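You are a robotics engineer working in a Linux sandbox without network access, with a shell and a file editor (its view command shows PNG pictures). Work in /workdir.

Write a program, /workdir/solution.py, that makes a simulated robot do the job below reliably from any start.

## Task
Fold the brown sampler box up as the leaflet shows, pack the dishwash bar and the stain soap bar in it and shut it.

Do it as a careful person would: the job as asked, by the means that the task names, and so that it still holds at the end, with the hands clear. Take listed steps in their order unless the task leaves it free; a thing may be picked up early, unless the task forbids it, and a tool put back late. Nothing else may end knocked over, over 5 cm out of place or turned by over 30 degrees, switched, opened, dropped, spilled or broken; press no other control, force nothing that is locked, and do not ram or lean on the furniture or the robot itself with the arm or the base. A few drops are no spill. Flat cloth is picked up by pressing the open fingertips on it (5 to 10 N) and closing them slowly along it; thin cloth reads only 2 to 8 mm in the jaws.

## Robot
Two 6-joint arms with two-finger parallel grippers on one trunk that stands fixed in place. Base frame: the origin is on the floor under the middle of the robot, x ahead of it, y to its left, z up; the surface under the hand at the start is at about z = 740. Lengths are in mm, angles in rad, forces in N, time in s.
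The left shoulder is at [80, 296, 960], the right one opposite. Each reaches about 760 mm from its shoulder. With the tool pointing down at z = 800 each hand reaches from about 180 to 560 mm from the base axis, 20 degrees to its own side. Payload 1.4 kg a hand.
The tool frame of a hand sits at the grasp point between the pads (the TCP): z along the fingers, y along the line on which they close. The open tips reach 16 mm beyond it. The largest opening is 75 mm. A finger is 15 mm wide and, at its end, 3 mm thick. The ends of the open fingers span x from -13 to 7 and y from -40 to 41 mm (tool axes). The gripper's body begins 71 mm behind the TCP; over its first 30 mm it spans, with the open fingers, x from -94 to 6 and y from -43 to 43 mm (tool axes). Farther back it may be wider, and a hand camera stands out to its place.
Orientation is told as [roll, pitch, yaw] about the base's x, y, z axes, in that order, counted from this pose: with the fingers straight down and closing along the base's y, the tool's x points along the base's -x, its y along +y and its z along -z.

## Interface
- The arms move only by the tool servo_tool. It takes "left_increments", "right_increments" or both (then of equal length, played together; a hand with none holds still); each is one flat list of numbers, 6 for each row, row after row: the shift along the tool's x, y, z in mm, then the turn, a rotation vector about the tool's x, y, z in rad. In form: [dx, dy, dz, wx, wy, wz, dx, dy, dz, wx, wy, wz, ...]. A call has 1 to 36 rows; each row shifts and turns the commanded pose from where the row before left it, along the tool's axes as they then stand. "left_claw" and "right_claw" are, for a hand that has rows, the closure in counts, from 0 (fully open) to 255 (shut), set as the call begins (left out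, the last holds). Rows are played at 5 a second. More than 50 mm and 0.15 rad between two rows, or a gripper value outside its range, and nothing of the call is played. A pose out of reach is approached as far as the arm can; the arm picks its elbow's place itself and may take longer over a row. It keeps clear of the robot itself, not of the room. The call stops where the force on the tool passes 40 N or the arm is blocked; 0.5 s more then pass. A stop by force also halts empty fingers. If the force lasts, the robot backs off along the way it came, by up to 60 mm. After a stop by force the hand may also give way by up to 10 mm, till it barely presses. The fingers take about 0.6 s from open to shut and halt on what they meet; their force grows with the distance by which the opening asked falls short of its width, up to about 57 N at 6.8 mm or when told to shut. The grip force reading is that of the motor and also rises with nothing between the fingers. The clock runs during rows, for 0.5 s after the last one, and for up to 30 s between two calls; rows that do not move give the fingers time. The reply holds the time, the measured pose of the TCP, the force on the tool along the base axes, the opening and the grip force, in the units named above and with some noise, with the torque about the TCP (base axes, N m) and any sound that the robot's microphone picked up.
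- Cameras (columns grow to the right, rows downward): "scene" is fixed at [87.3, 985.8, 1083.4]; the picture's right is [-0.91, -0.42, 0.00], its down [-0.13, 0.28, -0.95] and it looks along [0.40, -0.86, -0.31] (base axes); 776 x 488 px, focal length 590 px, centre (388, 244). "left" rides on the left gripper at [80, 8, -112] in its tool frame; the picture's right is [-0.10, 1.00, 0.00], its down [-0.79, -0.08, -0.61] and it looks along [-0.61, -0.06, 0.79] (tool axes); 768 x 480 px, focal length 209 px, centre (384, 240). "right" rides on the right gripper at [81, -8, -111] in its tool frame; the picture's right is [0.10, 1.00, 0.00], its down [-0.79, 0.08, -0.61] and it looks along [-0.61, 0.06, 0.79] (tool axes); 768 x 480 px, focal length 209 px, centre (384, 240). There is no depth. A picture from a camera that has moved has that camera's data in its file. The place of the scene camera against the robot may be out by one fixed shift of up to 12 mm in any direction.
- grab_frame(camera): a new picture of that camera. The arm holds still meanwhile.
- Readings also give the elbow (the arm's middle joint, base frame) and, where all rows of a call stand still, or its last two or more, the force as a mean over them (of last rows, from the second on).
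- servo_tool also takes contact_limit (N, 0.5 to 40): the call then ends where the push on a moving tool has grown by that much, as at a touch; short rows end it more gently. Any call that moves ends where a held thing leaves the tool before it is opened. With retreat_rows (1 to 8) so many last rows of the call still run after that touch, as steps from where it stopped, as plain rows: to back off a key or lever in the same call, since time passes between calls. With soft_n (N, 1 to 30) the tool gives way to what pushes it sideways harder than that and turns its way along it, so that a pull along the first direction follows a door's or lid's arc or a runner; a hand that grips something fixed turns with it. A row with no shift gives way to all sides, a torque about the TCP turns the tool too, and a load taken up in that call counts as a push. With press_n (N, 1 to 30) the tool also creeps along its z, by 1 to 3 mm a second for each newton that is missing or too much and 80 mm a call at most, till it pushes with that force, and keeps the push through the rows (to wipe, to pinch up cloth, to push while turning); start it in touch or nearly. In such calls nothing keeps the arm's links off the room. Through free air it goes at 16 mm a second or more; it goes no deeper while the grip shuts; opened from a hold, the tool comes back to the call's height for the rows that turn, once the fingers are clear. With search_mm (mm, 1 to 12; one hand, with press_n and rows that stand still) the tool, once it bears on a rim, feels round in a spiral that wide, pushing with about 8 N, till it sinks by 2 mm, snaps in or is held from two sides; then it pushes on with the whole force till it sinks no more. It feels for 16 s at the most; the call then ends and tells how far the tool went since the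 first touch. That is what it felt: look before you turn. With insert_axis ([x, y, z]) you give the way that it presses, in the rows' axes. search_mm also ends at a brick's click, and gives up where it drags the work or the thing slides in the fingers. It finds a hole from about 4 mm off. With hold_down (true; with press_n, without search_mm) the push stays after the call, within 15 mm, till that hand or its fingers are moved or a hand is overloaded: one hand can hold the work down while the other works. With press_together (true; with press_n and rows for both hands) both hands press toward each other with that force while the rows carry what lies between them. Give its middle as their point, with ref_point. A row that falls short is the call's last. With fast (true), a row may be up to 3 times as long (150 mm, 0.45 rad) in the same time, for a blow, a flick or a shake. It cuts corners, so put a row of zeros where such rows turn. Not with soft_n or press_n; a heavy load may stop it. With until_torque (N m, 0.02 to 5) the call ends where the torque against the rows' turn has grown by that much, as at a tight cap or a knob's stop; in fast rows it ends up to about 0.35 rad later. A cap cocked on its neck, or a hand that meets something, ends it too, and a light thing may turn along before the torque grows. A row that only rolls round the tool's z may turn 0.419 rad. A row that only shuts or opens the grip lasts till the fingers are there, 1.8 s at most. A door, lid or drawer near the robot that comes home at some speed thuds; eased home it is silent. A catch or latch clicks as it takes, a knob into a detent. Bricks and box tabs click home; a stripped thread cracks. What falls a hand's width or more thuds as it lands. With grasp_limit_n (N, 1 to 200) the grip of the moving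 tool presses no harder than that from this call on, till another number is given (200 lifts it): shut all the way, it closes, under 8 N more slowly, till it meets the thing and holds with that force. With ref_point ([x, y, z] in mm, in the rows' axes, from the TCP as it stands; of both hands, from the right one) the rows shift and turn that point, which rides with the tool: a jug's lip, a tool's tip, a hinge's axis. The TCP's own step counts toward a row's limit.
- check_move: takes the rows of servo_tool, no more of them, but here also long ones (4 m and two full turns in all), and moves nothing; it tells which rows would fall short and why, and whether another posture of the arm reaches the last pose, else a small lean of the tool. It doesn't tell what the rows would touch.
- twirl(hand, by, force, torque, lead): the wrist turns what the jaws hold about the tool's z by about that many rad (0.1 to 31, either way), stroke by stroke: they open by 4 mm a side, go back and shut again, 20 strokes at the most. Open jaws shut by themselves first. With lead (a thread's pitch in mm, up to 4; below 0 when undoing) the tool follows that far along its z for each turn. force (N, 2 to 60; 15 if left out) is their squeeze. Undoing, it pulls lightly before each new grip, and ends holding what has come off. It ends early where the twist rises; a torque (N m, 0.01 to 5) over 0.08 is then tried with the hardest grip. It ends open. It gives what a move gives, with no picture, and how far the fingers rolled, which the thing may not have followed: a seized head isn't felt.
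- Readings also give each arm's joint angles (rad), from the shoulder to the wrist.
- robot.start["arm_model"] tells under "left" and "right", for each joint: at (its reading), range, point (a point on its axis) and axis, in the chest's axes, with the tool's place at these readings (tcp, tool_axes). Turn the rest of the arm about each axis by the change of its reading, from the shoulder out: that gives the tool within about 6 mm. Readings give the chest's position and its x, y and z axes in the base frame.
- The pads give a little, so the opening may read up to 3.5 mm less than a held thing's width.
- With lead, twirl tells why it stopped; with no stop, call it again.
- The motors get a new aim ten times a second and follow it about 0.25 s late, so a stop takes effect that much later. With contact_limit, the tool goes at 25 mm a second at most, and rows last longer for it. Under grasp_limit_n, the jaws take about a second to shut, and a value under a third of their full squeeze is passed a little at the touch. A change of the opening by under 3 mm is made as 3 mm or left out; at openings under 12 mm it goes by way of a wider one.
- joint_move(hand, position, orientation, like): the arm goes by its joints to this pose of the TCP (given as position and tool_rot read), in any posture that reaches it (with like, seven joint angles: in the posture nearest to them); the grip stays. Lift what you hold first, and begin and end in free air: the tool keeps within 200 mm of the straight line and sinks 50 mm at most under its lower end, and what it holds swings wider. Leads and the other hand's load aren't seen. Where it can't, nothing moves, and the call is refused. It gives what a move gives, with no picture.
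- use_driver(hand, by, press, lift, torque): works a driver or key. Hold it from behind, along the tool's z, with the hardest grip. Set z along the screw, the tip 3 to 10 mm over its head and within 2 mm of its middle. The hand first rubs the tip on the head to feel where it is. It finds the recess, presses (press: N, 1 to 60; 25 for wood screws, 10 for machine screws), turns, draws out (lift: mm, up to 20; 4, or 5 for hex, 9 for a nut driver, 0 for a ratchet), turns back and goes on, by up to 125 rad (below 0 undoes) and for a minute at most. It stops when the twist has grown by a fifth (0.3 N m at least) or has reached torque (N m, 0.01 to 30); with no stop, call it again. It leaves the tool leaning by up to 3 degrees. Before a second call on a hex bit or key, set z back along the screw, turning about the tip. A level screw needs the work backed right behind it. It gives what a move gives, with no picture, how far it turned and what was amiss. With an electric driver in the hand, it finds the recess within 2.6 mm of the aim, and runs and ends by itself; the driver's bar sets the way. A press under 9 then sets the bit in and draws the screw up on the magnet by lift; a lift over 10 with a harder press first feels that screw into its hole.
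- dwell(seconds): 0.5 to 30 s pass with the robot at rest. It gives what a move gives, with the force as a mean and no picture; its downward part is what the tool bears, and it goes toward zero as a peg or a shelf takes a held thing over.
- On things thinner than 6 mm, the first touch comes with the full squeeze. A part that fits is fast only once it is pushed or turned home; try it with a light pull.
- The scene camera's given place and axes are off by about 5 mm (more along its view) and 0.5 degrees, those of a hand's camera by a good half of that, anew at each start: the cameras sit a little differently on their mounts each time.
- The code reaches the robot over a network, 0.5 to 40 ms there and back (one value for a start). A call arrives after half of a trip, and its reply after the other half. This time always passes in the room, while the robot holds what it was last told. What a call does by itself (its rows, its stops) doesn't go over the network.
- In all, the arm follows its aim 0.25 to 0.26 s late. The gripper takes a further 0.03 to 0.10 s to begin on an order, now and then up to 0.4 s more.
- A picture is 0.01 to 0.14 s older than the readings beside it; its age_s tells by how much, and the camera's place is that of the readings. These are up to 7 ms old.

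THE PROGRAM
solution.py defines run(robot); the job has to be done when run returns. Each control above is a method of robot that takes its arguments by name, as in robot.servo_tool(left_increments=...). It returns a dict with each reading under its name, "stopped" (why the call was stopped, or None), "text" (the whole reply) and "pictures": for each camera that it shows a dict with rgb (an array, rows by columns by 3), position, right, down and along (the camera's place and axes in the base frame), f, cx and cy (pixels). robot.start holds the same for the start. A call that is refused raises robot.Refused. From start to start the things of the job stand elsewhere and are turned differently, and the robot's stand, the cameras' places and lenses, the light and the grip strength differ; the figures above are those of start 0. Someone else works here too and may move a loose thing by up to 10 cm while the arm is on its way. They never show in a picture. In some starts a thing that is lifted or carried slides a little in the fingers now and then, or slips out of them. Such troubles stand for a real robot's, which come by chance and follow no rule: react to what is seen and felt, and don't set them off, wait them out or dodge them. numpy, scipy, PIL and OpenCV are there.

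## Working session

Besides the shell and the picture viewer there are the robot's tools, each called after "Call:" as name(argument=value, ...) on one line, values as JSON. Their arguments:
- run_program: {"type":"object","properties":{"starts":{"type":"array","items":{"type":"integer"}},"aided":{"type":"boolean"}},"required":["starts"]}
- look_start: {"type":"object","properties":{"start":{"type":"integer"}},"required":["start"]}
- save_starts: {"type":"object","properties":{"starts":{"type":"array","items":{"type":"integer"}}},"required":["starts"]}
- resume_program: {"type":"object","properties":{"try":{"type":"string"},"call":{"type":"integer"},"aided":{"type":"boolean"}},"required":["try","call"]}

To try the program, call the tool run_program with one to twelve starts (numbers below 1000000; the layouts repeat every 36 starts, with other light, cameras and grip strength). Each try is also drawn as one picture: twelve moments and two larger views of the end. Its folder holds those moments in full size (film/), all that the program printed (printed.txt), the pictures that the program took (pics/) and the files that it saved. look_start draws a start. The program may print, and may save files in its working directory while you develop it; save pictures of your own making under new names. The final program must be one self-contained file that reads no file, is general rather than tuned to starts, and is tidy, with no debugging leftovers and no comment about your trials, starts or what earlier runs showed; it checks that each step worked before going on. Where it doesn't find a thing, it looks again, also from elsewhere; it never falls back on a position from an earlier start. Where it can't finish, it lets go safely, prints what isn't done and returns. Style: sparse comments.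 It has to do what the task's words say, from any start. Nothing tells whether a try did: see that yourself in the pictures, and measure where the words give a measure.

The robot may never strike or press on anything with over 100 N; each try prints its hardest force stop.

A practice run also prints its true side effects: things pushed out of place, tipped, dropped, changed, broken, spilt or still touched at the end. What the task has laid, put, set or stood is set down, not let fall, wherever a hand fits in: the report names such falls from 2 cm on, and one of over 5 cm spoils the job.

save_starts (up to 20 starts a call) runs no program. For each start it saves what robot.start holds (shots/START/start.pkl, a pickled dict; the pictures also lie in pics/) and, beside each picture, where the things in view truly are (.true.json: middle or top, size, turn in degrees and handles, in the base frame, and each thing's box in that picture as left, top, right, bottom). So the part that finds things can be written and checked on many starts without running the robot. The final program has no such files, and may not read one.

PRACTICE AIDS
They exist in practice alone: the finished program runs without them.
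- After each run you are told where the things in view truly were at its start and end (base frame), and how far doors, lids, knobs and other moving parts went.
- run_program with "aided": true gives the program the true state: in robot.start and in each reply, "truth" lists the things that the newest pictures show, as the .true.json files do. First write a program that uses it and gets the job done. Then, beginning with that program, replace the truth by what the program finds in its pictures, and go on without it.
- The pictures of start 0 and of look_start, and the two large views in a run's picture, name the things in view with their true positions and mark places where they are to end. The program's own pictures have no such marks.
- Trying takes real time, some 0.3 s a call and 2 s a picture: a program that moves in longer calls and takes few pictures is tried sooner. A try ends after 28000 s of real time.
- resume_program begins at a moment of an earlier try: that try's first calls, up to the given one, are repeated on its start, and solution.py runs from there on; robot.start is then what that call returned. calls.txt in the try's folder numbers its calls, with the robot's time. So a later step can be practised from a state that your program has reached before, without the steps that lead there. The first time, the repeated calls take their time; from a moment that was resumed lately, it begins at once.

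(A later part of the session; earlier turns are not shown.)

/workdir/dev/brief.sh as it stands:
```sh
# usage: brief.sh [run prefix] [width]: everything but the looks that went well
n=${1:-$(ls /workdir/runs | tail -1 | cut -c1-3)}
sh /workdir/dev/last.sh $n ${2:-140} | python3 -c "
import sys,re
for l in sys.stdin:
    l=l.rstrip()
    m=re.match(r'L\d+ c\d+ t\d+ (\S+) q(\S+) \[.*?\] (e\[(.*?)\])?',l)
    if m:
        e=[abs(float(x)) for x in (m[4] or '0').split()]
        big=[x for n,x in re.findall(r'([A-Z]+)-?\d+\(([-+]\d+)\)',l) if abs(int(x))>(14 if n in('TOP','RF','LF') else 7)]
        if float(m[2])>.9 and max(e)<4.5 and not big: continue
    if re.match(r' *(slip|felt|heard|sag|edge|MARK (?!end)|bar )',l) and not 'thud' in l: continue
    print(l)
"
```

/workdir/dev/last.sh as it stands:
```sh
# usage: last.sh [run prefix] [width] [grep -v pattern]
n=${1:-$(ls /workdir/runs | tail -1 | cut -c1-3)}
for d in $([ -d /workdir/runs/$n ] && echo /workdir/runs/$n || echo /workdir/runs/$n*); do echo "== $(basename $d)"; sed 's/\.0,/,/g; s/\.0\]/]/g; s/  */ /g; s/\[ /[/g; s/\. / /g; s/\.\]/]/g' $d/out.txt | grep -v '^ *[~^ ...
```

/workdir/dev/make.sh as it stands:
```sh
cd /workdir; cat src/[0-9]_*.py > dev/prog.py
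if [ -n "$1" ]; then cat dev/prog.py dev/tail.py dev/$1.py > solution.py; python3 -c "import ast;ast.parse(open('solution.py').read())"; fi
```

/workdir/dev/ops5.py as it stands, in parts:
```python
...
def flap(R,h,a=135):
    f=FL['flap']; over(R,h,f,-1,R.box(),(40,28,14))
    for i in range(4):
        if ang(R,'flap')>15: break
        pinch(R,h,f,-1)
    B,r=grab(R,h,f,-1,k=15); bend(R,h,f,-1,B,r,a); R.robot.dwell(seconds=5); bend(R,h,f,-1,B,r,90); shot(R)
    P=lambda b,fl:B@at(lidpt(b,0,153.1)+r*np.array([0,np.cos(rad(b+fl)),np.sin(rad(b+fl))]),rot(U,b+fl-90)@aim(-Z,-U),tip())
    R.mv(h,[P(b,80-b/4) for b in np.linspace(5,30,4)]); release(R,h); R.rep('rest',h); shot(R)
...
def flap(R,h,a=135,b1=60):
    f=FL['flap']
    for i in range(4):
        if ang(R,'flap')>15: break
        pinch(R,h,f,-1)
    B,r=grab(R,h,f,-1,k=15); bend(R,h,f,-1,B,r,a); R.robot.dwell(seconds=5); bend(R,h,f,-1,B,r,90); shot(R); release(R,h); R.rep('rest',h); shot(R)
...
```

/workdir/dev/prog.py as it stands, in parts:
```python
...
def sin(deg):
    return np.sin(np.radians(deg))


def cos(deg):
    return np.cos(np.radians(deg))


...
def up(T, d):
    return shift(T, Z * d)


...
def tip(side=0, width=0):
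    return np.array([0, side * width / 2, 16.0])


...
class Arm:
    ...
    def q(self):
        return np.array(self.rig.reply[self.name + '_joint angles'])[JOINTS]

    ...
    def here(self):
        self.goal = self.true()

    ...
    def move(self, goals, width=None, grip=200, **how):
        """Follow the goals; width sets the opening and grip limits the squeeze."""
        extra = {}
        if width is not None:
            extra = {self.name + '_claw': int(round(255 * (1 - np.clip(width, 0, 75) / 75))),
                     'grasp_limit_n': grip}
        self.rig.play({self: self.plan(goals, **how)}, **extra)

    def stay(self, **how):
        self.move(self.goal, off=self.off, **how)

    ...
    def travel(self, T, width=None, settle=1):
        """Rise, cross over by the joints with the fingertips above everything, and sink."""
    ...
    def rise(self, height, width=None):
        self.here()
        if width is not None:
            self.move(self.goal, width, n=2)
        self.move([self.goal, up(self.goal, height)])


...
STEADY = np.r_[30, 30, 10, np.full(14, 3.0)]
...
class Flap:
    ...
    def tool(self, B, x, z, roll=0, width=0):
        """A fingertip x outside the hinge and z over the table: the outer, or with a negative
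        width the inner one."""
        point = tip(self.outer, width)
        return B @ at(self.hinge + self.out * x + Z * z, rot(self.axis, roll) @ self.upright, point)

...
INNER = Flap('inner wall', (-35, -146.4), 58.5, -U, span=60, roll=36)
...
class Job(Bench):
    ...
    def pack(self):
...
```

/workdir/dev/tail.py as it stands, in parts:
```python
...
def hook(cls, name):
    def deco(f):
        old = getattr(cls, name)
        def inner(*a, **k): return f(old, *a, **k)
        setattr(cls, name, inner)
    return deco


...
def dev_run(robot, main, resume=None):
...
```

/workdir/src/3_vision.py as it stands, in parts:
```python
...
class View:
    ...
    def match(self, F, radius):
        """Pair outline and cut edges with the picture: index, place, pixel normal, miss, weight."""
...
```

```bash
cd /workdir; cp dev/prog.py dev/prog_054.py; sh dev/brief.sh 054 | grep -v "^study\|look_inside\|^ F [lr]\|raise_back q\|True$"
```

```text
== 054_start12
 STOP 568 row 1 (left hand): F at 45 N (the readings take>scoop:1114
 STOP 582 row 4 (left hand): F at 44 N (the readings take>scoop:1113
 STOP 597 row 1 (left hand): F at 49 N (the readings take>scoop:1114
 STOP 613 row 1 (left hand): F at 40 N (the readings take>pinch:1084
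FAILED the left wing does not stand fold_lid:1398>fold_wing:1471
L60 c804 t1156 fold_wing q0.98 [378 36 3] e[-0.2 0.3 0.1] RF90(+12) LF90(+10) TOP80(+14) IN100(-8) BK1(-0) LW104(-1)
L61 c810 t1163 fold_wing q0.99 [376 35 -7] e[-0.9 0.1 -0.9] RF90(+12) LF90(+10) TOP80(+14) IN100(-8) BK2(-0)
L62 c827 t1184 fold_wing q0.98 [378 33 2] e[-1.4 -1.4 -0 ] RF90(+12) LF90(+10) TOP79(+15) IN101(-9) BK1(-0) LW89(-1)
L63 c833 t1191 fold_wing q0.98 [378 36 -8] e[-2.5 -0.3 -0.2] RF90(+12) LF90(+10) TOP79(+15) IN101(-9) BK2(-0)
L64 c855 t1221 fold_wing q0.97 [376 36 3] e[-1.3 -0.7 -0.9] RF90(+12) LF90(+11) TOP78(+16) IN102(-10) BK1(-0) LW104(-1)
L65 c861 t1228 fold_wing q0.98 [377 36 -7] e[-1.8 0.2 -0.6] RF90(+12) LF90(+11) TOP78(+16) IN102(-10) BK2(-0)
L66 c878 t1249 fold_wing q0.98 [378 33 2] e[-2.8 -0.5 -0.1] RF90(+12) LF90(+10) TOP78(+17) IN103(-11) BK1(-0) LW90(-3)
L67 c884 t1255 fold_wing q0.98 [379 35 -8] e[-2 -0.8 -0.1] RF90(+12) LF90(+10) TOP78(+17) IN103(-10) BK2(-0)
L68 c906 t1285 fold_wing q0.97 [376 36 3] e[-0.3 -0.6 -0.8] RF90(+12) LF90(+11) TOP77(+17) IN103(-11) BK1(+0) LW104(-1)
L69 c912 t1292 fold_wing q0.98 [378 37 -7] e[-2.2 0.6 -0.8] RF90(+12) LF90(+12) TOP77(+17) IN103(-11) BK2(+0)
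L70 c929 t1313 fold_wing q0.98 [377 31 3] e[-1.9 -1.3 -0.9] RF90(+12) LF90(+10) TOP76(+18) IN104(-12) BK1(-0) LW89(-3)
FAILED the left wing does not stand fold_lid:1398>fold_wing:1471
L71 c940 t1328 fold_lid q0.96 [377 32 2] e[-1.9 -0.1 -1.1] RS89(-0) LS89(-0) RB90(+1) LB89(+1) RF90(+18) LF90(+9) FW90(+1) TOP75(+24) IN104(
L72 c949 t1344 fold_wing q0.98 [378 35 -8] e[-1.6 -1.1 -0.3] RF90(+18) LF90(+9) TOP75(+24) IN105(-9) BK2(+0)
L73 c971 t1374 fold_wing q0.97 [375 36 3] e[-0.3 -0 -0.6] RF90(+18) LF90(+12) TOP75(+25) IN106(-10) BK1(+1) LW104(-1)
L74 c977 t1381 fold_wing q0.98 [375 37 -7] e[-2.2 -0.3 -1 ] RF90(+18) LF90(+12) TOP75(+25) IN106(-10) BK1(+0)
L75 c994 t1402 fold_wing q0.98 [376 32 2] e[-2.3 -0.6 -0.1] RF90(+18) LF90(+9) TOP74(+26) IN106(-11) BK1(+0) LW90(-1)
L76 c1000 t1409 fold_wing q0.98 [380 35 -7] e[-1.7 -0.8 -0.8] RF90(+18) LF90(+9) TOP74(+25) IN106(-11) BK2(-0)
L77 c1022 t1438 fold_wing q0.97 [376 36 3] e[-0.4 -0.3 -0.9] RF90(+18) LF90(+10) TOP73(+26) IN107(-11) BK1(+0) LW104(-1)
L78 c1028 t1445 fold_wing q0.98 [377 36 -7] e[-1.4 0.3 -0.9] RF90(+18) LF90(+10) TOP73(+26) IN107(-11) BK1(+0)
L79 c1045 t1466 fold_wing q0.98 [377 31 2] e[-1.9 -1 -0.1] RF90(+18) LF90(+9) TOP73(+27) IN107(-12) BK1(-1) LW89(-3)
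L80 c1051 t1473 fold_wing q0.98 [380 36 -8] e[-1.7 -0.6 -0.1] RF90(+18) LF90(+9) TOP73(+27) IN107(-12) BK2(+0)
L81 c1073 t1504 fold_wing q0.97 [376 37 3] e[-0.7 -0.3 -0.5] RF90(+18) LF90(+10) TOP72(+27) IN108(-12) BK1(+0) LW104(-1)
L82 c1079 t1510 fold_wing q0.98 [377 36 -8] e[-1.9 -0 -0.1] RF90(+18) LF90(+10) TOP72(+27) IN108(-12) BK2(+0)
L83 c1096 t1531 fold_wing q0.98 [377 32 3] e[-1.3 -1.2 -0.8] RF90(+18) LF90(+9) TOP72(+28) IN108(-13) BK1(-0) LW89(-3)
L84 c1102 t1538 fold_wing q0.98 [379 36 -8] e[-1.7 0.1 -0.1] RF90(+18) LF90(+9) TOP72(+28) IN108(-13) BK2(-0)
L85 c1124 t1568 fold_wing q0.97 [376 36 3] e[-0.8 -0.8 -0.6] RF90(+18) LF90(+9) TOP70(+29) IN110(-14) BK1(+0) LW104(-1)
FAILED the left wing does not stand fold_lid:1398>fold_wing:1471
L86 c1135 t1584 fold_lid q0.97 [382 29 4] e[-0.9 1.6 -0.6] RS88(+1) LS88(-1) RB90(+2) LB89(+3) RF88(+29) LF88(+27) FW52(-1) TOP47(+42) IN68(
 STOP 1137 row 1 (right hand): F at 47 N (the reading chain_>fold_lid:1391
GAVE UP an arm was held up
MARK end c1137 t1588 pics198 real1401 cpu61
== 054_start14
L46 c609 t895 seat_top q0.96 [360 41 0] e[-0.8 0.8 0.4] RW97(+13)
 SHORT 692 chain_>push_back:1609 ['left hand out of reach, approached as far as the arm can: row 13 (row 13: the arm would me']
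 SHORT 693 chain_>push_back:1610 ['left hand out of reach, approached as far as the arm can: row 1 (row 1: the arm would meet']
 SHORT 694 chain_>push_back:1611 ['left hand out of reach, approached as far as the arm can: row 1 (row 1: the arm would meet']
END RS89 LS89 RB90 LB90 RF90 LF90 FW90 TOP88 IN92 BK88 LID92 RW97 LW92 FL88
MARK end c700 t1030 pics134 real827 cpu41
== 054_start16
L29 c369 t558 take q0.90 [425 76 -4] e[7 3.9 -0.4] IN15(-2)
L30 c384 t580 take q0.85 [429 99 -4] e[11.8 8.5 1.1] IN11(+14) RW1(-7)
L33 c417 t624 fold_front q0.98 [377 64 -2] e[0.4 0.1 0.4] TOP11(-11) IN51(+9)
L47 c624 t912 fold_wing q0.98 [375 33 2] e[-1.5 -0.6 0.4] TOP74(+9) IN106(-9) BK2(-3) LW89(-3)
L48 c630 t919 fold_wing q0.98 [381 37 -14] e[0.8 -0.6 0.6] TOP74(+9) IN106(-9) BK3(+0)
L49 c652 t949 fold_wing q0.97 [375 35 2] e[-0.1 -0.1 0.6] LB89(-5) TOP73(+10) IN108(-10) BK1(-0) LW104(-1)
L50 c658 t956 fold_wing q0.98 [379 36 -13] e[1.2 -0.2 0.8] TOP73(+10) IN108(-10) BK2(+1)
L51 c675 t977 fold_wing q0.98 [376 31 2] e[-0.4 -1.8 0.3] TOP72(+11) IN108(-11) BK2(-1) LW89(-0)
L52 c681 t984 fold_wing q0.98 [380 38 -13] e[0.5 -0.9 0.7] TOP72(+11) IN108(-11) BK3(+1)
L53 c703 t1014 fold_wing q0.97 [376 35 3] e[0.8 -0.7 -0.1] LB89(-5) TOP70(+13) IN110(-13) BK1(+0) LW104(-1)
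L54 c709 t1021 fold_wing q0.99 [378 35 -14] e[-0.4 -0 -0 ] TOP70(+12) IN110(-12) BK2(-1)
L55 c726 t1042 fold_wing q0.98 [376 33 2] e[-2.3 -1 0.6] TOP69(+14) IN111(-14) BK2(-3) LW89(-3)
FAILED the left wing does not stand fold_lid:1398>fold_wing:1471
L56 c737 t1057 fold_lid q0.97 [383 26 4] e[0.9 1.7 0.1] RS88(-0) LS88(-1) RB90(+2) LB89(+3) RF88(+2) LF88(+26) FW52(-0) TOP45(-36) IN71(+73)
L57 c746 t1073 fold_wing q0.98 [397 79 -12] e[-0.5 -0.9 -0.1] LF87(+27) FW-0(+53) TOP0(+11) IN95(+52) BK3(-1)
L58 c768 t1104 fold_wing q0.97 [368 48 1] e[0.7 -0.4 -0 ] LF87(+27) FW-0(+53) TOP0(+11) IN91(+55) BK0(+0) LW104(-1)
L59 c774 t1111 fold_wing q0.98 [379 40 -11] e[-0.2 -0.7 0.2] LF87(+28) FW-0(+53) TOP0(+11) IN90(+57) BK1(+0)
L60 c791 t1132 fold_wing q0.98 [370 35 1] e[-1.1 -0.7 0.5] LF87(+25) FW-0(+52) TOP2(+8) IN90(+55) BK2(-0) LW90(-0)
L61 c797 t1139 fold_wing q0.98 [381 31 -12] e[0.7 -0.4 -0.1] LF87(+25) FW-0(+52) TOP0(+10) IN91(+55) BK2(+1)
L62 c819 t1170 fold_wing q0.98 [373 36 1] e[0.9 -0.6 0.1] LF87(+20) FW-0(+52) TOP1(+9) IN91(+55) BK0(+0) LW104(-0)
L63 c825 t1177 fold_wing q0.98 [383 33 -12] e[0.8 -0.4 0.2] LF87(+23) FW-0(+52) TOP0(+10) IN91(+54) BK0(+0)
L64 c842 t1197 fold_wing q0.98 [368 34 1] e[-1.6 -1.3 0.1] LF87(+26) FW-0(+53) TOP2(+9) IN91(+56) BK2(-2) LW90(-2)
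L65 c848 t1204 fold_wing q0.98 [385 32 -12] e[1 -0.4 -0.2] LF87(+26) FW-0(+52) TOP0(+9) IN92(+53) BK3(+0)
L66 c870 t1235 fold_wing q0.98 [373 36 1] e[0.6 -0.5 0.2] LF87(+28) FW-0(+51) TOP1(+8) IN91(+53) BK0(+0) LW104(-1)
L67 c876 t1242 fold_wing q0.98 [384 33 -12] e[0.9 0.5 0.3] LF87(+23) FW-0(+51) TOP0(+8) IN92(+52) BK0(+1)
L68 c893 t1264 fold_wing q0.98 [366 35 1] e[-1.6 -1.4 0.1] LF86(+26) FW-0(+52) TOP1(+8) IN92(+53) BK2(-2) LW90(-3)
L69 c899 t1271 fold_wing q0.98 [385 32 -12] e[0.9 0.1 -0.1] LF86(+25) FW-0(+52) TOP0(+10) IN92(+53) BK2(-0)
L70 c921 t1301 fold_wing q0.97 [374 37 1] e[0.6 -1.2 -0.2] LF86(+25) FW-0(+53) TOP2(+9) IN91(+55) BK0(+0) LW104(-1)
FAILED the left wing does not stand fold_lid:1398>fold_wing:1471
L71 c932 t1316 fold_lid q0.97 [374 37 1] e[0.6 -1.2 0 ] RS88(+1) LS88(-1) RB89(+0) LB89(+1) RF86(-0) LF86(-1) FW12(+0) TOP13(-6) IN72(+96) R
FAILED the box is not in the jaws fold_lid:1393>check_hold:1155
L72 c946 t1336 fold_lid q0.97 [373 37 1] e[-0 -1.3 0.1] RS88(+1) LS88(-1) RB89(+1) LB89(+0) RF86(-0) LF86(-1) FW12(+1) TOP13(-9) IN72(+99) R
GAVE UP the box is not in the jaws
MARK end c949 t1343 pics170 real1170 cpu54
== 054_start17
== 054_start19
L19 c287 t461 fold_ear q0.98 [354 71 1] e[-4.6 1 -0.9] RB91(-2)
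L34 c442 t681 fold_front q0.98 [380 63 -1] e[-2.4 0.8 -0.8] TOP10(-10) IN57(+8)
L54 c732 t1097 shut q0.97 [365 44 0] e[-1.2 0.9 -0.3] RF90(+10) LF90(+7) IN91(+8)
L55 c755 t1132 shut q0.95 [363 40 0] e[-3.6 -2.9 -0.7] IN91(+9) BK88(+3) LID92(-4)
 SHORT 756 chain_>push_back:1609 ['left hand out of reach, approached as far as the arm can: row 9 (row 9: the arm would meet']
 SHORT 757 chain_>push_back:1610 ['left hand out of reach, approached as far as the arm can: row 1 (row 1: the arm would meet']
 SHORT 758 chain_>push_back:1611 ['left hand out of reach, approached as far as the arm can: row 1 (row 1: the arm would meet']
 SHORT 762 let_go>rise:372 ['right hand out of reach, approached as far as the arm can: row 5 (row 5: the arm would mee']
END RS89 LS89 RB90 LB90 RF90 LF90 FW90 TOP89 IN91 BK88 LID92 RW97 LW93 FL88
MARK end c764 t1146 pics142 real951 cpu44
== 054_start30
L13 c208 t335 fold_ear q0.98 [363 70 1] e[2.7 -1.6 1 ] RS89(+9) LS86(-5) RB50(-5)
L14 c217 t348 fold_ear q0.98 [364 69 1] e[2.6 -1.4 1 ] RS89(+9) RB91(+2)
 STOP 318 row 1 (right hand): F at 40 N (the reading take>pinch:1084
 STOP 330 row 1 (right hand): F at 40 N (the reading take>pinch:1084
 STOP 342 row 1 (right hand): F at 40 N (the reading take>pinch:1084
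 STOP 354 row 1 (right hand): F at 40 N (the reading take>pinch:1084
 STOP 366 row 1 (right hand): F at 40 N (the reading take>pinch:1084
 STOP 378 row 1 (right hand): F at 40 N (the reading take>pinch:1084
 STOP 394 row 1 (right hand): F at 40 N (the reading take>pinch:1084
 STOP 406 row 1 (right hand): F at 40 N (the reading take>pinch:1084
FAILED the left wing does not stand fold_lid:1398>fold_wing:1471
L61 c788 t1080 fold_lid q0.98 [376 34 2] e[-2.8 0 -0.5] RS89(+0) LS89(-0) RB89(+1) LB89(+0) RF90(+14) LF90(+11) FW90(+0) TOP73(+20) IN106(-1
L62 c797 t1095 fold_wing q0.99 [375 38 -9] e[-2 -1.2 0 ] RF90(+14) LF90(+11) TOP73(+20) IN107(-13) BK3(-1)
L63 c819 t1125 fold_wing q0.97 [377 37 3] e[0.4 -0.3 0.3] RF90(+14) LF90(+12) TOP73(+20) IN107(-14) BK1(+0) LW104(-2)
L64 c825 t1132 fold_wing q0.98 [378 34 -10] e[-1 -0 -0.7] RF90(+14) LF90(+12) TOP73(+20) IN107(-14) BK2(-0)
L65 c842 t1152 fold_wing q0.98 [377 35 2] e[-0.5 0.1 -0.3] RF90(+14) LF90(+11) TOP72(+21) IN108(-15) BK1(-1) LW90(-4)
L66 c848 t1159 fold_wing q0.98 [379 36 -9] e[-1.4 0.1 -0.2] RF90(+14) LF90(+12) TOP72(+21) IN108(-14) BK2(-0)
L67 c870 t1189 fold_wing q0.98 [376 37 3] e[0.1 0.1 0.1] RF90(+14) LF90(+12) TOP70(+22) IN110(-16) BK1(-0) LW104(-2)
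L68 c876 t1195 fold_wing q0.98 [378 35 -10] e[-0.9 0.1 -0.2] RF90(+14) LF90(+11) TOP71(+22) IN109(-15) BK2(-0)
L69 c893 t1216 fold_wing q0.98 [378 33 2] e[-0.9 -0.6 -0.6] RF90(+14) LF90(+11) TOP70(+23) IN110(-16) BK1(-1) LW90(-4)
L70 c899 t1222 fold_wing q0.98 [380 35 -10] e[-0.8 -1.4 -0.2] RF90(+14) LF90(+11) TOP70(+23) IN110(-16) BK2(+0)
L71 c921 t1252 fold_wing q0.98 [375 38 2] e[-0.9 0.1 -0.4] RF90(+14) LF90(+12) TOP69(+24) IN111(-17) BK0(+0) LW104(-1)
L72 c927 t1259 fold_wing q0.99 [377 36 -9] e[-0.3 0.8 -0.6] RF90(+14) LF90(+12) TOP69(+24) IN111(-17) BK1(-1)
L73 c944 t1280 fold_wing q0.98 [378 35 2] e[-0.4 -0 -0.3] RF90(+14) LF90(+11) TOP68(+25) IN112(-18) BK3(-1) LW89(-4)
L74 c950 t1286 fold_wing q0.98 [377 33 -9] e[-0.7 -0.5 -0.2] RF90(+14) LF90(+11) TOP68(+25) IN112(-18) BK4(-1)
L75 c972 t1316 fold_wing q0.97 [377 37 3] e[0.1 0.7 0.2] RF90(+14) LF90(+12) TOP67(+26) IN113(-19) BK1(+0) LW104(-2)
FAILED the left wing does not stand fold_lid:1398>fold_wing:1471
L76 c983 t1331 fold_lid q0.97 [380 24 4] e[-2.7 -1.1 0.1] RS88(+1) LS88(-0) RB89(-0) LB89(+0) RF88(+29) LF88(+25) FW52(+1) TOP46(-11) IN69(+
L77 c995 t1353 fold_wing q0.98 [392 77 -8] e[-1.6 0.3 -0.3] RF86(+30) LF86(+26) FW-0(+53) TOP15(+21) IN98(+30) BK3(-1)
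L78 c1012 t1374 fold_wing q0.98 [368 53 2] e[-0.7 -0.5 -0.6] RF86(+30) LF86(+27) FW-4(+57) TOP4(+32) IN91(+36) BK6(-1) LW90(-4)
L79 c1018 t1381 fold_wing q0.99 [378 44 -8] e[-1 0.4 -0.1] RF86(+30) LF86(+27) FW-3(+56) TOP3(+33) IN89(+38) BK6(-1)
L80 c1040 t1410 fold_wing q0.98 [374 35 1] e[-0.2 -0.3 -0 ] RF86(+30) LF86(+27) FW-2(+55) TOP2(+34) IN89(+38) BK1(+0) LW104(-1)
L81 c1046 t1417 fold_wing q0.99 [377 31 -7] e[-1.1 0 -0.1] RF86(+30) LF86(+29) FW-1(+54) TOP1(+35) IN90(+37) BK1(-1)
L82 c1063 t1437 fold_wing q0.98 [375 37 1] e[-0 -0.7 -0.3] RF86(+30) LF86(+27) FW-0(+53) TOP1(+35) IN90(+38) BK3(+0) LW90(-4)
L83 c1069 t1443 fold_wing q0.99 [380 33 -8] e[-1.4 -0 0.2] RF86(+30) LF86(+27) FW-0(+53) TOP0(+35) IN90(+37) BK3(-1)
L84 c1091 t1473 fold_wing q0.98 [375 36 1] e[-0.4 0.6 0.3] RF86(+30) LF86(+28) FW-0(+53) TOP2(+33) IN88(+39) BK0(-1) LW104(-1)
L85 c1097 t1479 fold_wing q0.99 [380 32 -8] e[-1.2 -0.3 -0.6] RF86(+30) LF86(+26) FW-0(+53) TOP0(+35) IN91(+37) BK0(-1)
L86 c1114 t1500 fold_wing q0.98 [373 37 1] e[-0.8 -1.1 -0.4] RF86(+30) LF86(+26) FW-0(+53) TOP1(+34) IN90(+38) BK3(-1) LW89(-4)
L87 c1120 t1506 fold_wing q0.99 [380 32 -8] e[-0.8 -0.8 0.1] RF86(+30) LF86(+28) FW-0(+53) TOP0(+35) IN90(+37) BK3(-1)
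L88 c1142 t1536 fold_wing q0.98 [375 38 1] e[0.2 -0.3 0.1] RF86(+30) LF86(+29) FW-0(+53) TOP2(+34) IN89(+38) BK0(+0) LW104(-1)
L89 c1148 t1542 fold_wing q0.99 [379 32 -8] e[-1.1 -0.6 -0.7] RF86(+30) LF86(+25) FW-0(+53) TOP0(+35) IN90(+37) BK0(-0)
L90 c1165 t1563 fold_wing q0.98 [373 39 1] e[-1.6 -0.1 -0.4] RF86(+30) LF86(+26) FW-0(+53) TOP2(+34) IN89(+38) BK3(-3) LW90(-3)
FAILED the left wing does not stand fold_lid:1398>fold_wing:1471
GAVE UP the box is not in the jaws
MARK end c1179 t1585 pics208 real1456 cpu64
== 054_start33
L25 c326 t501 fold_ear q0.89 [386 67 0] e[0.1 -0.3 0.2] LF48(-1)
L26 c335 t514 fold_ear q0.88 [387 66 0] e[0.6 -1.2 0.3] LF91(-3)
 STOP 348 row 1 (right hand): F at 40 N (the reading take>pinch:1084
 STOP 360 row 1 (right hand): F at 40 N (the reading take>pinch:1084
L38 c495 t737 take q0.99 [344 41 4] e[0.8 0.3 0.2] RB90(-8) RW26(+2)
L44 c596 t875 fold_wing q0.98 [376 35 3] e[2.1 0.2 0 ] LB90(-8) BK1(+0) LW103(-1)
L56 c751 t1098 shut q0.97 [357 37 0] e[0.3 1.4 0.4] TOP89(-6) IN90(+8)
L57 c774 t1134 shut q0.95 [355 34 0] e[-2 -2.2 0.7] TOP89(-5) IN91(+8) BK88(+3) LID93(-5)
END RS90 LS90 RB90 LB90 RF90 LF90 FW90 TOP89 IN91 BK88 LID93 RW96 LW102 FL87
MARK end c780 t1143 pics148 real982 cpu44
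== 054_start35
L36 c460 t677 fold_front q0.99 [377 61 0] e[1 -0.3 -0.1] TOP10(-11) IN55(+9)
L50 c670 t965 fold_wing q0.97 [376 36 3] e[1.1 0.8 0.4] TOP74(+9) IN106(-8) BK1(-0) LW103(-1)
L51 c676 t971 fold_wing q0.98 [378 35 -7] e[1.4 0.8 0.4] TOP74(+9) IN106(-8) BK2(+1)
L52 c693 t992 fold_wing q0.97 [372 34 2] e[0.4 -0.6 0.5] TOP74(+9) IN107(-9) BK2(-1) LW90(-1)
L53 c699 t998 fold_wing q0.98 [379 38 -6] e[0.7 0.1 0.8] TOP74(+9) IN107(-9) BK2(+0)
L54 c721 t1028 fold_wing q0.97 [376 35 3] e[1.8 0.8 0.3] TOP73(+10) IN107(-10) BK0(+0) LW104(-1)
L55 c727 t1034 fold_wing q0.98 [379 36 -7] e[1.1 0.5 0.2] TOP73(+10) IN107(-10) BK1(+0)
L56 c744 t1055 fold_wing q0.97 [377 33 2] e[0.5 -0 0.5] TOP72(+11) IN108(-10) BK3(-1) LW89(-1)
L57 c750 t1061 fold_wing q0.98 [379 34 -7] e[0.2 0.1 0.6] TOP72(+11) IN108(-10) BK3(-0)
L58 c772 t1090 fold_wing q0.97 [375 37 3] e[2 1.1 0.2] TOP72(+11) IN108(-11) BK0(-0) LW104(-1)
FAILED the left wing does not stand fold_lid:1398>fold_wing:1471
L59 c783 t1105 fold_lid q0.97 [374 36 3] e[0.7 0.1 -0 ] RS88(-0) LS88(-0) RB90(+0) LB90(+0) RF90(-14) LF90(+10) FW90(+1) TOP71(+22) IN108(-1
L60 c792 t1120 fold_wing q0.98 [375 34 -7] e[0.6 -0.8 0.2] RF90(-14) LF90(+10) TOP72(+21) IN108(-15) BK2(+0)
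L61 c809 t1141 fold_wing q0.97 [378 35 3] e[0.5 0.7 -0.1] RF90(-14) LF90(+10) TOP70(+23) IN110(-16) BK3(-2) LW89(-0)
L62 c815 t1147 fold_wing q0.98 [377 34 -7] e[0.3 -0.1 0.2] RF90(-15) LF90(+10) TOP71(+22) IN109(-16) BK3(-1)
L63 c837 t1177 fold_wing q0.97 [377 37 3] e[1.1 0.4 0.4] RF90(-14) LF90(+10) TOP68(+24) IN112(-18) BK2(-0) LW104(-1)
L64 c843 t1183 fold_wing q0.98 [379 35 -7] e[0.8 -0 0.2] RF90(-14) LF90(+10) TOP69(+24) IN111(-18) BK2(-0)
L65 c860 t1204 fold_wing q0.97 [377 32 3] e[-0.1 -0.4 -0.2] RF90(-15) LF90(+10) TOP67(+26) IN113(-19) BK2(-1) LW90(-1)
L66 c866 t1210 fold_wing q0.98 [379 34 -7] e[0 0 0.2] RF90(-15) LF90(+10) TOP68(+25) IN112(-19) BK2(-2)
L67 c888 t1239 fold_wing q0.97 [377 39 3] e[1.9 1.1 0.5] RF90(-15) LF90(+11) TOP66(+27) IN114(-20) BK2(-1) LW104(-1)
L68 c894 t1246 fold_wing q0.98 [376 36 -7] e[1.2 0.2 0.3] RF90(-15) LF90(+10) TOP67(+26) IN113(-20) BK2(-0)
L69 c911 t1266 fold_wing q0.97 [377 33 3] e[-0.3 0.7 0.8] RF90(-15) LF90(+10) TOP65(+28) IN115(-21) BK2(-2) LW90(-1)
L70 c917 t1273 fold_wing q0.98 [378 34 -7] e[0.5 -0.3 0.5] RF90(-15) LF90(+10) TOP66(+27) IN114(-21) BK2(-1)
L71 c939 t1302 fold_wing q0.97 [376 37 3] e[0.8 0.4 0.4] RF90(-15) LF90(+10) TOP64(+29) IN116(-22) BK1(-0) LW104(-1)
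L72 c945 t1308 fold_wing q0.98 [380 35 -7] e[1.3 0.8 -0 ] RF90(-15) LF90(+10) TOP64(+29) IN115(-22) BK2(-2)
L73 c962 t1329 fold_wing q0.97 [377 33 3] e[-0.7 -0.2 0.9] RF90(-15) LF90(+10) TOP63(+30) IN117(-23) BK2(-1) LW89(-1)
FAILED the left wing does not stand fold_lid:1398>fold_wing:1471
L74 c973 t1344 fold_lid q0.98 [382 25 4] e[0 -1.8 0.3] RS88(+0) LS88(-0) RB89(+0) LB89(+0) RF88(-36) LF88(+24) FW52(+1) TOP45(+32) IN70(+35)
 STOP 975 row 1 (right hand): F at 51 N (the reading chain_>fold_lid:1391
FAILED an arm was held up fold_lid:1391>travel:357>settle:347
L75 c986 t1360 fold_lid q0.98 [377 28 3] e[0.2 -3.1 0.6] RS88(-0) LS88(+0) RB89(-0) LB89(-3) RF91(-34) LF91(+20) FW52(+2) TOP39(-18) IN72(+1
 STOP 987 row 5 (right hand): F at 45 N (the reading chain_>fold_lid:1391
GAVE UP an arm was held up
MARK end c987 t1364 pics176 real1225 cpu56
```

```bash
cd /workdir; cat > dev/brief.sh <<'EOF'
# usage: brief.sh [run prefix] [width]: only what went amiss, at most 14 lines a run
n=${1:-$(ls /workdir/runs | tail -1 | cut -c1-3)}
sh /workdir/dev/last.sh $n ${2:-120} | python3 -c "
import sys,re,collections
k=0; seen=collections.Counter(); looks=collections.Counter()
for l in sys.stdin:
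    l=l.rstrip()
    if l.startswith('=='): k=0; seen.clear(); looks.clear(); print(l); continue
    m=re.match(r'L\d+ c\d+ t\d+ (\S+) q(\S+) \[.*?\] (e\[(.*?)\])?',l)
    if m:
        looks[m[1]]+=1
        e=[abs(float(x)) for x in (m[4] or '0').split()]
        if float(m[2])>.86 and max(e)<5.5: continue
    elif l.startswith('MARK end'): print(l[5:].split(' real')[0], {a:b for a,b in looks.items() if b>dict(fold_side=4,fold_ear=12,take=5,fold_front=4,fold_wing=4,look_inside=3,shut=2,fold_lid_flap=2,raise_back=2,look_over=2,bring=2).get(a,3)}); continue
    elif re.match(r' *(slip|felt|heard|sag|edge|MARK|bar |study|F [lr]|pack.*True)',l) and not 'thud' in l: continue
    l=re.sub(r'row \d+ \((\w)\w+ hand\): F at (\d+) N \(the reading\w*',r'\1 \2N',l); l=re.sub(r'hand out of reach, approached as far as the arm can: ','',l)
    key=re.sub(r'\d+','',l)[:40]; seen[key]+=1
    if not re.match('END|GAVE',l):
        if seen[key]>2: continue
        k+=1
        if k>14: continue
    print(l)
"
EOF
ls runs/054_start17 runs/054_start17/pics | head -30; cat runs/054_start17/printed.txt | tail -20; tail -3 runs/054_start17/calls.txt; free -m; df -h /workdir | tail -1; du -sh runs
```

```text
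runs/054_start17:
calls.txt
film
film.png
mark_c20.pkl
out.txt
pics
printed.txt
room.png
solution.py

runs/054_start17/pics:
000_left.json
000_left.png
000_right.json
000_right.png
000_scene.json
000_scene.png
003_left.json
003_left.png
006_left.json
006_left.png
008_left.json
008_left.png
011_left.json
011_left.png
022_left.json
022_left.png
024_left.json
024_left.png
57 97.9 s grab_frame
58 100.7 s servo_tool
59 100.7 s grab_frame
               total        used        free      shared  buff/cache   available
Mem:            3984         329        3681          13         194        3654
Swap:              0           0           0
/dev/vda        252G  3.8G   78G   5% /
2.2G	runs
```

```bash
cd /workdir; cat runs/054_start17/out.txt; ls -la --time-style=full-iso runs/054_start17/out.txt runs/054_start17/mark_c20.pkl runs/054_start17/printed.txt runs/054_start*/mark_end.pkl runs/054_start*/mark_prepare.pkl solution.py | awk '{print $5,$7,$9}'; dmesg 2>/dev/null | tail -3; cat runs/054_start16/printed.txt | head
```

```text
study l t13 [68, 117, 218, 190] chi 1 [387.4 -53.9   6.9] [405. -54.   7.]
edge 200.0 true 217.0
L1 c20 t28 bring q0.99 [384 116   9] e[0.2 2.2 0.2] 
study l t56 [40, 125, 140, 166, 184, 176, 116] chi 10 [382.4 114.9   9.1] [401. 114.   9.]
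sag l 1.3
study r t91 [216, 224, 156, 150, 200, 186, 119] chi 10 [387.9 122.   10.6] [401. 114.   9.]
study l t101 [143, 209] chi 9 [388.1 121.7  10.5] [401. 114.   9.]
362121 02:38:58.048392378 runs/054_start12/mark_end.pkl
364142 02:17:43.376934962 runs/054_start12/mark_prepare.pkl
361376 02:29:23.363029351 runs/054_start14/mark_end.pkl
363968 02:16:34.196399114 runs/054_start14/mark_prepare.pkl
361459 02:35:06.991415463 runs/054_start16/mark_end.pkl
364016 02:16:32.366990832 runs/054_start16/mark_prepare.pkl
346021 02:15:55.136558443 runs/054_start17/mark_c20.pkl
410 02:16:36.164399197 runs/054_start17/out.txt
0 02:15:36.752396691 runs/054_start17/printed.txt
361361 02:31:15.226807802 runs/054_start19/mark_end.pkl
363965 02:16:34.271412694 runs/054_start19/mark_prepare.pkl
361726 02:39:38.625209721 runs/054_start30/mark_end.pkl
364140 02:16:20.147482462 runs/054_start30/mark_prepare.pkl
362084 02:31:45.060071841 runs/054_start33/mark_end.pkl
364655 02:16:26.165119916 runs/054_start33/mark_prepare.pkl
361942 02:35:48.809419024 runs/054_start35/mark_end.pkl
363962 02:16:25.586101262 runs/054_start35/mark_prepare.pkl
82868 02:14:58.768395089 solution.py
```

```bash
cd /workdir; sh dev/last.sh 054_start16 120 | sed -n '/MARK fold_ears/,/L47/p' | grep -v "slip\|heard"; sh dev/last.sh 054_start12 120 | sed -n '/MARK fold_front/,/FAILED/p' | grep -v "slip\|heard" | cut -c1-75 | head -32; grep edge runs/054*/out.txt | cut -c1-60 | awk 'NR%2==0'
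```

```text
MARK fold_ears c333 t500 pics78 real415 cpu27
L27 c338 t509 fold_front q0.97 [419 70 0] e[0.7 -0 0.4] 
L28 c354 t535 take q0.98 [418 77 -2] e[1 1.1 0.4] IN10(-1)
L29 c369 t558 take q0.90 [425 76 -4] e[7 3.9 -0.4] IN15(-2)
L30 c384 t580 take q0.85 [429 99 -4] e[11.8 8.5 1.1] IN11(+14) RW1(-7)
L31 c388 t584 take q0.98 [417 92 -4] e[-0.1 1.2 0.9] IN11(-2)
L32 c403 t607 take q0.98 [418 86 -6] e[0.5 1.3 0.7] IN16(+1)
L33 c417 t624 fold_front q0.98 [377 64 -2] e[0.4 0.1 0.4] TOP11(-11) IN51(+9)
L34 c429 t638 fold_front q0.97 [377 64 -2] e[1.1 -0.3 0.4] FW37(+0) IN29(+1)
L35 c454 t669 fold_front q0.98 [381 62 1] e[-0.2 -0.7 0.2] FW90(+0) TOP80(+3) IN99(-2)
MARK fold_front c454 t669 pics96 real524 cpu32
L36 c459 t674 fold_lid q0.97 [380 62 1] e[-0.9 -0.7 0.2] 
L37 c475 t703 raise_back q0.97 [358 32 0] e[1.2 -1.9 0 ] TOP79(-10) BK30(+0)
L38 c484 t718 fold_wing q0.98 [346 43 3] e[-0.4 -0.5 0.1] RB90(-5) BK3(+1)
L39 c500 t743 take q0.98 [342 41 4] e[-0.7 -0.3 0.4] RW26(+2)
 felt r22 w2.4 [-2.3 -0.9]
L40 c525 t777 fold_wing q0.98 [338 41 5] e[-2 -0.9 0.4] BK0(+0) RW95(-1)
L41 c531 t784 fold_wing q0.99 [382 33 -14] e[0.7 -0.9 -0.3] BK0(+1)
L42 c547 t809 take q0.98 [384 33 -16] e[0.4 -1.2 -0.4] LW22(+4)
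 felt r27 w2.0 [-10.9 0.8]
L43 c573 t846 fold_wing q0.98 [381 38 2] e[0.5 -0.3 -0.2] TOP77(+6) IN104(-6) BK2(-1) LW91(-1)
L44 c579 t853 fold_wing q0.98 [376 36 -12] e[1.2 0.5 -0.1] TOP77(+6) IN104(-6) BK2(+0)
 felt r32 w2.0 [-4.8 -0.4]
L45 c601 t883 fold_wing q0.97 [376 34 3] e[0.4 -1.2 -0.2] TOP75(+7) IN105(-7) BK1(-1) LW103(-0)
L46 c607 t890 fold_wing q0.98 [378 36 -14] e[0.8 0.2 0.5] TOP75(+7) IN105(-7) BK2(+1)
 felt r32 w2.0 [-1.5 1.2]
L47 c624 t912 fold_wing q0.98 [375 33 2] e[-1.5 -0.6 0.4] TOP74(+9) IN106(-9) BK2(-3) LW89(-3)
MARK fold_front c471 t704 pics98 real545 cpu32
L37 c476 t709 fold_lid q0.98 [385 67 1] e[-2 0.3 -0.2] IN92(+5)
L38 c492 t738 raise_back q0.98 [363 32 0] e[0.1 -1.8 -0.7] TOP86(-17) IN94(
L39 c501 t753 fold_wing q0.98 [343 41 3] e[-1.7 1.1 -0.4] RB90(-6) BK3(+1)
L40 c516 t778 take q0.98 [339 40 5] e[-1.9 -0.2 -0.7] RW28(+2)
 felt r22 w2.9 [3.6 -2.6]
L41 c541 t813 fold_wing q0.98 [336 43 5] e[-2.9 1 -0.4] RB90(-5) BK0(-1) RW
L42 c547 t819 fold_wing q0.98 [383 33 -9] e[-2.2 -0.6 -1 ] LB90(-5) BK0(+2)
L43 c563 t843 take q0.98 [384 34 -9] e[-1.3 0.5 -0.7] LB90(-6) LW22(+2)
 F l [-13 -2 29] take>scoop:1113
 STOP 568 row 1 (left hand): F at 45 N (the readings take>scoop:1114
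L44 c578 t860 fold_wing q0.98 [384 32 -9] e[-0.9 -0.7 -0.2] BK1(+1) LW22(+2
 STOP 582 row 4 (left hand): F at 44 N (the readings take>scoop:1113
L45 c592 t876 fold_wing q0.98 [382 34 -8] e[-1.2 -0.7 -0.7] BK1(+1) LW22(+2
 F l [-15 -7 32] take>scoop:1113
 STOP 597 row 1 (left hand): F at 49 N (the readings take>scoop:1114
L46 c607 t893 fold_wing q0.98 [381 35 -8] e[-0.9 -0.1 -0.6] BK1(+1) LW22(+2
 F l [5 -5 28] take>pinch:1083
 STOP 613 row 1 (left hand): F at 40 N (the readings take>pinch:1084
L47 c619 t906 take q0.98 [380 35 -8] e[-1.8 -0.8 -0.4] LW22(+2)
L48 c635 t932 take q0.98 [378 38 -8] e[-1.3 0.2 -0.3] LW40(+1)
 felt r20 w2.1 [0.4 1.3]
L49 c661 t968 fold_wing q0.97 [381 33 2] e[-0.2 0.1 -0.8] BK1(-0) LW89(-1)
L50 c667 t975 fold_wing q0.98 [374 37 -6] e[-2.4 0.6 -0.2] BK1(-0)
 felt r31 w2.1 [-1.8 -1.5]
L51 c689 t1005 fold_wing q0.98 [377 37 2] e[0.4 0.6 -0.1] BK0(+0) LW102(-1)
L52 c695 t1012 fold_wing q0.99 [376 36 -7] e[-2.2 -0.3 -0.6] BK1(-0)
 felt r30 w2.1 [0.8 0.6]
L53 c711 t1032 fold_wing q0.98 [378 33 2] e[-0.8 -0.7 -0.3] BK0(+1) LW89(-1
L54 c717 t1038 fold_wing q0.98 [379 36 -7] e[-2.1 -0.4 -0.8] BK1(-0)
 felt r31 w2.1 [-2.5 -1.1]
L55 c739 t1068 fold_wing q0.97 [377 36 3] e[-0 -0.4 0.1] BK0(+0) LW104(-1)
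runs/054_start12/out.txt:edge 260.0 true 264.0
runs/054_start14/out.txt:edge 272.0 true 269.0
runs/054_start16/out.txt:edge 296.0 true 302.0
runs/054_start19/out.txt:edge 316.0 true 309.0
runs/054_start30/out.txt:edge 260.0 true 263.0
runs/054_start33/out.txt:edge 172.0 true 165.0
runs/054_start35/out.txt:edge 256.0 true 263.0
```

```bash
cd /workdir; sh dev/last.sh 054_start33 120 | sed -n '/MARK fold_front/,/MARK fold_lid/p' | grep "LW" | cut -c1-90; ls runs/054_start30/mark_c3[01]*; cat > dev/m1.py <<'EOF'


TRACE = ['main', ['right']]
@hook(Proxy, 'note')
def _(old, s, r):
    if r.get('stopped') and 'held thing' not in r['stopped']: print(r['stopped'][:400])
    if 'right_force' in r and 'pictures' not in r or not r.get('pictures'): print('    ', s.calls, np.round(r['right_force']), r['right_torque'], r['right_gripper_width'], r['right_grip_force'], r['right_position'])
    return old(s, r)
def main(job):
    job.spread = STEADY.copy(); arm, flap = job.right, INNER
    for F, grip in ((19, 13), (19, 7), (13, 13)):
        print('try', F, grip)
        B, inner, angle, width = job.B, -flap.outer, job.angle(flap.name), flap.span + 6
        above = flap.tool(B, flap.length * cos(angle) - flap.span, 0, -2.3, -width)
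        arm.travel(up(above, 11 + flap.length * sin(angle)), width, settle=2)
        arm.move(up(above, 1), step=6)
        arm.here()
        try:
            arm.move(arm.goal, push=-F * Z, point=tip(inner, 30), n=2)
            arm.stay(n=2)
            arm.stay(width=0, grip=grip, hold=4)
        except HeldUp: pass
        arm.rise(20, width)
def run(robot): dev_run(robot, main, '054_start30/mark_c312')
EOF
sh dev/make.sh m1
```

```text
L41 c542 t802 take q0.98 [386 34 -6] e[2.4 0.4 -0.1] LW23(+3)
L42 c568 t838 fold_wing q0.98 [378 33 2] e[0.9 0.8 0.2] BK1(-3) LW91(-3)
L44 c596 t875 fold_wing q0.98 [376 35 3] e[2.1 0.2 0 ] LB90(-8) BK1(+0) LW103(-1)
L46 c619 t903 fold_wing q0.98 [376 33 3] e[0.5 0.3 0.4] TOP77(+6) IN104(-6) BK3(-4) LW89(-
L48 c637 t925 fold_lid_flap q0.97 [378 34 -1] e[0.7 0.2 -0.5] FW90(-6) LW103(-1)
runs/054_start30/mark_c305.pkl
runs/054_start30/mark_c312.pkl
```

Call:
resume_program(try="054_start30", call=312, aided=true)

```text
start 30: the program ran to its end; ended at 522 s after 27 calls; force stops 0; side effects: none; picture: runs/055_start30/film.png
truly, at the start (base frame, mm): brown sampler box middle [446.0, 84.0, 741.0], turned 7.0 degrees; dishwash bar middle [375.0, -151.0, 749.0], turned -36.0 degrees; brown sampler box inside top [445.0, 86.0, 743.0], turned 7.0 degrees; stain soap bar middle [582.0, -185.0, 749.0], turned 8.0 degrees; brown sampler box lid flap middle [410.0, 399.0, 741.0], turned to 0.0 degrees (shut 90.0, open 0.0); brown sampler box left lid wing middle [317.0, 291.0, 741.0], turned to 0.0 degrees (shut 90.0, open 0.0); brown sampler box lid middle [421.0, 299.0, 741.0], turned to 0.0 degrees (shut 90.0, open 0.0); brown sampler box left back ear middle [319.0, 178.0, 741.0], turned to 0.0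 degrees (shut 90.0, open 0.0); brown sampler box right lid wing middle [524.0, 315.0, 741.0], turned to 0.0 degrees (shut 90.0, open 0.0); brown sampler box back wall middle [433.0, 195.0, 741.0], turned to -0.0 degrees (shut 90.0, open 0.0); brown sampler box right back ear middle [548.0, 204.0, 741.0], turned to 0.0 degrees (shut 90.0, open 0.0); brown sampler box left side middle [331.0, 71.0, 741.0], turned to -0.0 degrees (shut 90.0, open 0.0); trial disinfectant bottle middle [560.0, -705.0, 806.0], turned 40.0 degrees
truly, at the end (base frame, mm): brown sampler box middle [395.0, 60.0, 742.0], turned -1.0 degrees; dishwash bar middle [371.0, -268.0, 749.0], turned -35.0 degrees; brown sampler box inside top [395.0, 61.0, 743.0], turned -1.0 degrees; stain soap bar middle [454.0, -357.0, 749.0], turned 7.0 degrees; brown sampler box inner wall middle [391.0, -115.0, 742.0], turned to 0.2 degrees (shut 90.0, open 0.0); brown sampler box wall top middle [392.0, -83.0, 742.0], turned to 0.1 degrees (shut 90.0, open 0.0); brown sampler box front wall middle [393.0, -51.0, 742.0], turned to -0.1 degrees (shut 90.0, open 0.0); brown sampler box left front ear middle [336.0, -17.0, 772.0], turned to 90.8 degrees (shut 90.0, open 0.0); brown sampler box right front ear middle [452.0, -20.0, 772.0], turned to 90.1 degrees (shut 90.0, open 0.0); brown sampler box left lid wing middle [296.0, 282.0, 742.0], turned to 0.2 degrees (shut 90.0, open 0.0); brown sampler box lid flap middle [403.0, 377.0, 742.0], turned to 0.0 degrees (shut 90.0, open 0.0); brown sampler box left side middle [308.0, 62.0, 771.0], turned to 88.0 degrees (shut 90.0, open 0.0); brown sampler box lid middle [400.0, 276.0, 741.0], turned to 0.0 degrees (shut 90.0, open 0.0); brown sampler box right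 side middle [483.0, 58.0, 771.0], turned to 87.5 degrees (shut 90.0, open 0.0); brown sampler box left back ear middle [339.0, 139.0, 771.0], turned to 90.3 degrees (shut 90.0, open 0.0); brown sampler box back wall middle [398.0, 171.0, 741.0], turned to 0.0 degrees (shut 90.0, open 0.0)
truly, parts that move: brown sampler box lid flap turns from 90 (shut) to 0 (open) degrees: 0 at the start, 0 to 0 on the way, 0 at the end; brown sampler box left lid wing turns from 90 (shut) to 0 (open) degrees: 0 at the start, 0 to 0.3 on the way, 0.2 at the end; brown sampler box lid turns from 90 (shut) to 0 (open) degrees: 0 at the start, -0.1 to 0.1 on the way, 0 at the end; brown sampler box left back ear turns from 90 (shut) to 0 (open) degrees: 0 at the start, -26.6 to 172.1 on the way, 90.3 at the end; brown sampler box right lid wing turns from 90 (shut) to 0 (open) degrees: 0 at the start, 0 to 0.6 on the way, 0.5 at the end; brown sampler box back wall turns from 90 (shut) to 0 (open) degrees: -0 at the start, -1 to 3.4 on the way, 0 at the end; brown sampler box right back ear turns from 90 (shut) to 0 (open) degrees: 0 at the start, -25.3 to 172.1 on the way, 90.2 at the end; brown sampler box left side turns from 90 (shut) to 0 (open) degrees: -0 at the start, -0 to 147.3 on the way, 88 at the end
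```

```bash
cd /workdir; sh dev/last.sh 055 300; sh dev/last.sh 054_start33 150 | sed -n '/^L46/,/^L50/p' | grep -v slip
```

```text
== 055_start30
try 19 13
 313 [0 -1 4] [-0.12, 0.02, -0.08] 66.0 0.1 [354.3, -124.7, 765.8]
 314 [2 0 1] [-0.09, 0.04, -0.07] 66.0 0.1 [360.8, -119.7, 762.6]
 315 [0 1 -3] [-0.02, -0.08, -0.07] 66.0 0.1 [360.6, -120.4, 763.2]
 316 [-0 -1 6] [0.07, 0.02, 0.03] 66.0 0.1 [357.5, -121.7, 756.9]
 317 [-1 -2 21] [0.28, -0.27, -0.06] 66.0 0.0 [357.3, -122.2, 755.5]
 318 [-1 -2 22] [0.42, -0.26, -0.03] 66.0 0.0 [357.3, -122.2, 755.4]
 319 [3 0 22] [0.4, -0.12, -0.06] 60.7 9.3 [357.2, -121.8, 755.4]
 320 [-5 -1 5] [-0.11, -0.11, 0.01] 65.8 0.0 [358.6, -120.8, 757]
 321 [0 1 -3] [0.06, -0.03, -0.03] 65.8 0.1 [359.1, -120.5, 771.6]
try 19 7
 322 [-0 -0 2] [0.01, 0.08, -0.06] 65.8 0.0 [353.5, -125.2, 766.2]
 323 [-0 -0 1] [0, 0.08, 0] 65.8 0.0 [360.6, -119.5, 761.9]
 324 [0 0 0] [0.08, -0.05, -0.06] 65.8 0.1 [361.8, -118.1, 762.8]
 325 [-4 -2 8] [-0.09, -0.16, 0.04] 65.8 0.0 [359.1, -120.1, 756.9]
 326 [3 2 24] [-0.14, -0.21, 0.04] 65.8 0.0 [359, -121.2, 755.1]
 327 [2 2 23] [-0.11, -0.18, 0.07] 65.8 0.1 [358.2, -121.4, 755]
 328 [-0 0 24] [0.2, -0.3, 0.01] 63.7 5.3 [359, -121.3, 755.2]
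 329 [-4 -1 7] [0.04, -0.13, 0.04] 66.5 0.0 [359.8, -119.8, 756.9]
 330 [1 1 -4] [0.07, -0.06, 0] 66.7 0.1 [360.7, -119.5, 772.1]
try 13 13
 331 [-0 0 2] [0.01, 0.11, -0.05] 66.7 0.0 [354.9, -122.2, 767.2]
 332 [-1 0 2] [0.01, 0.09, -0.07] 66.7 0.1 [360.9, -119.6, 762.8]
 333 [4 3 -1] [0.04, 0, -0.06] 66.7 0.0 [360.6, -120.7, 761.9]
 334 [-4 -2 8] [0.01, -0.16, 0.07] 66.7 0.0 [358.4, -121.7, 756.8]
 335 [-5 -2 15] [0.27, -0.21, -0.02] 66.7 0.0 [358.6, -122.6, 756.1]
 336 [-4 -2 15] [0.28, -0.24, 0] 66.7 0.1 [358.6, -122.6, 756.1]
 337 [-3 -1 16] [0.26, -0.3, 0.02] 60.5 8.5 [358.4, -122.3, 756.1]
 338 [-5 -1 2] [-0.01, -0.1, 0] 65.3 0.0 [358.9, -121.1, 757.3]
 339 [0 2 -3] [0.04, -0.05, -0.03] 65.3 0.0 [360.4, -120.5, 772.1]
MARK end c339 t522 pics0 real20 cpu1
L46 c619 t903 fold_wing q0.98 [376 33 3] e[0.5 0.3 0.4] TOP77(+6) IN104(-6) BK3(-4) LW89(-3)
L47 c625 t910 fold_wing q0.98 [380 36 -4] e[0.4 -0 -0 ] TOP77(+6) IN103(-6) BK4(-2)
L48 c637 t925 fold_lid_flap q0.97 [378 34 -1] e[0.7 0.2 -0.5] FW90(-6) LW103(-1)
L49 c653 t950 take q0.98 [378 32 -1] e[0.5 0 0.2] FW90(-6) FL28(-1)
 felt r22 w2.1 [1 -0.1]
L50 c673 t982 fold_lid_flap q0.97 [378 32 0] e[1.6 -1.2 -0.4] FW90(-6) IN105(-5) BK2(-1) RW96(+6) FL80(-3)
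```

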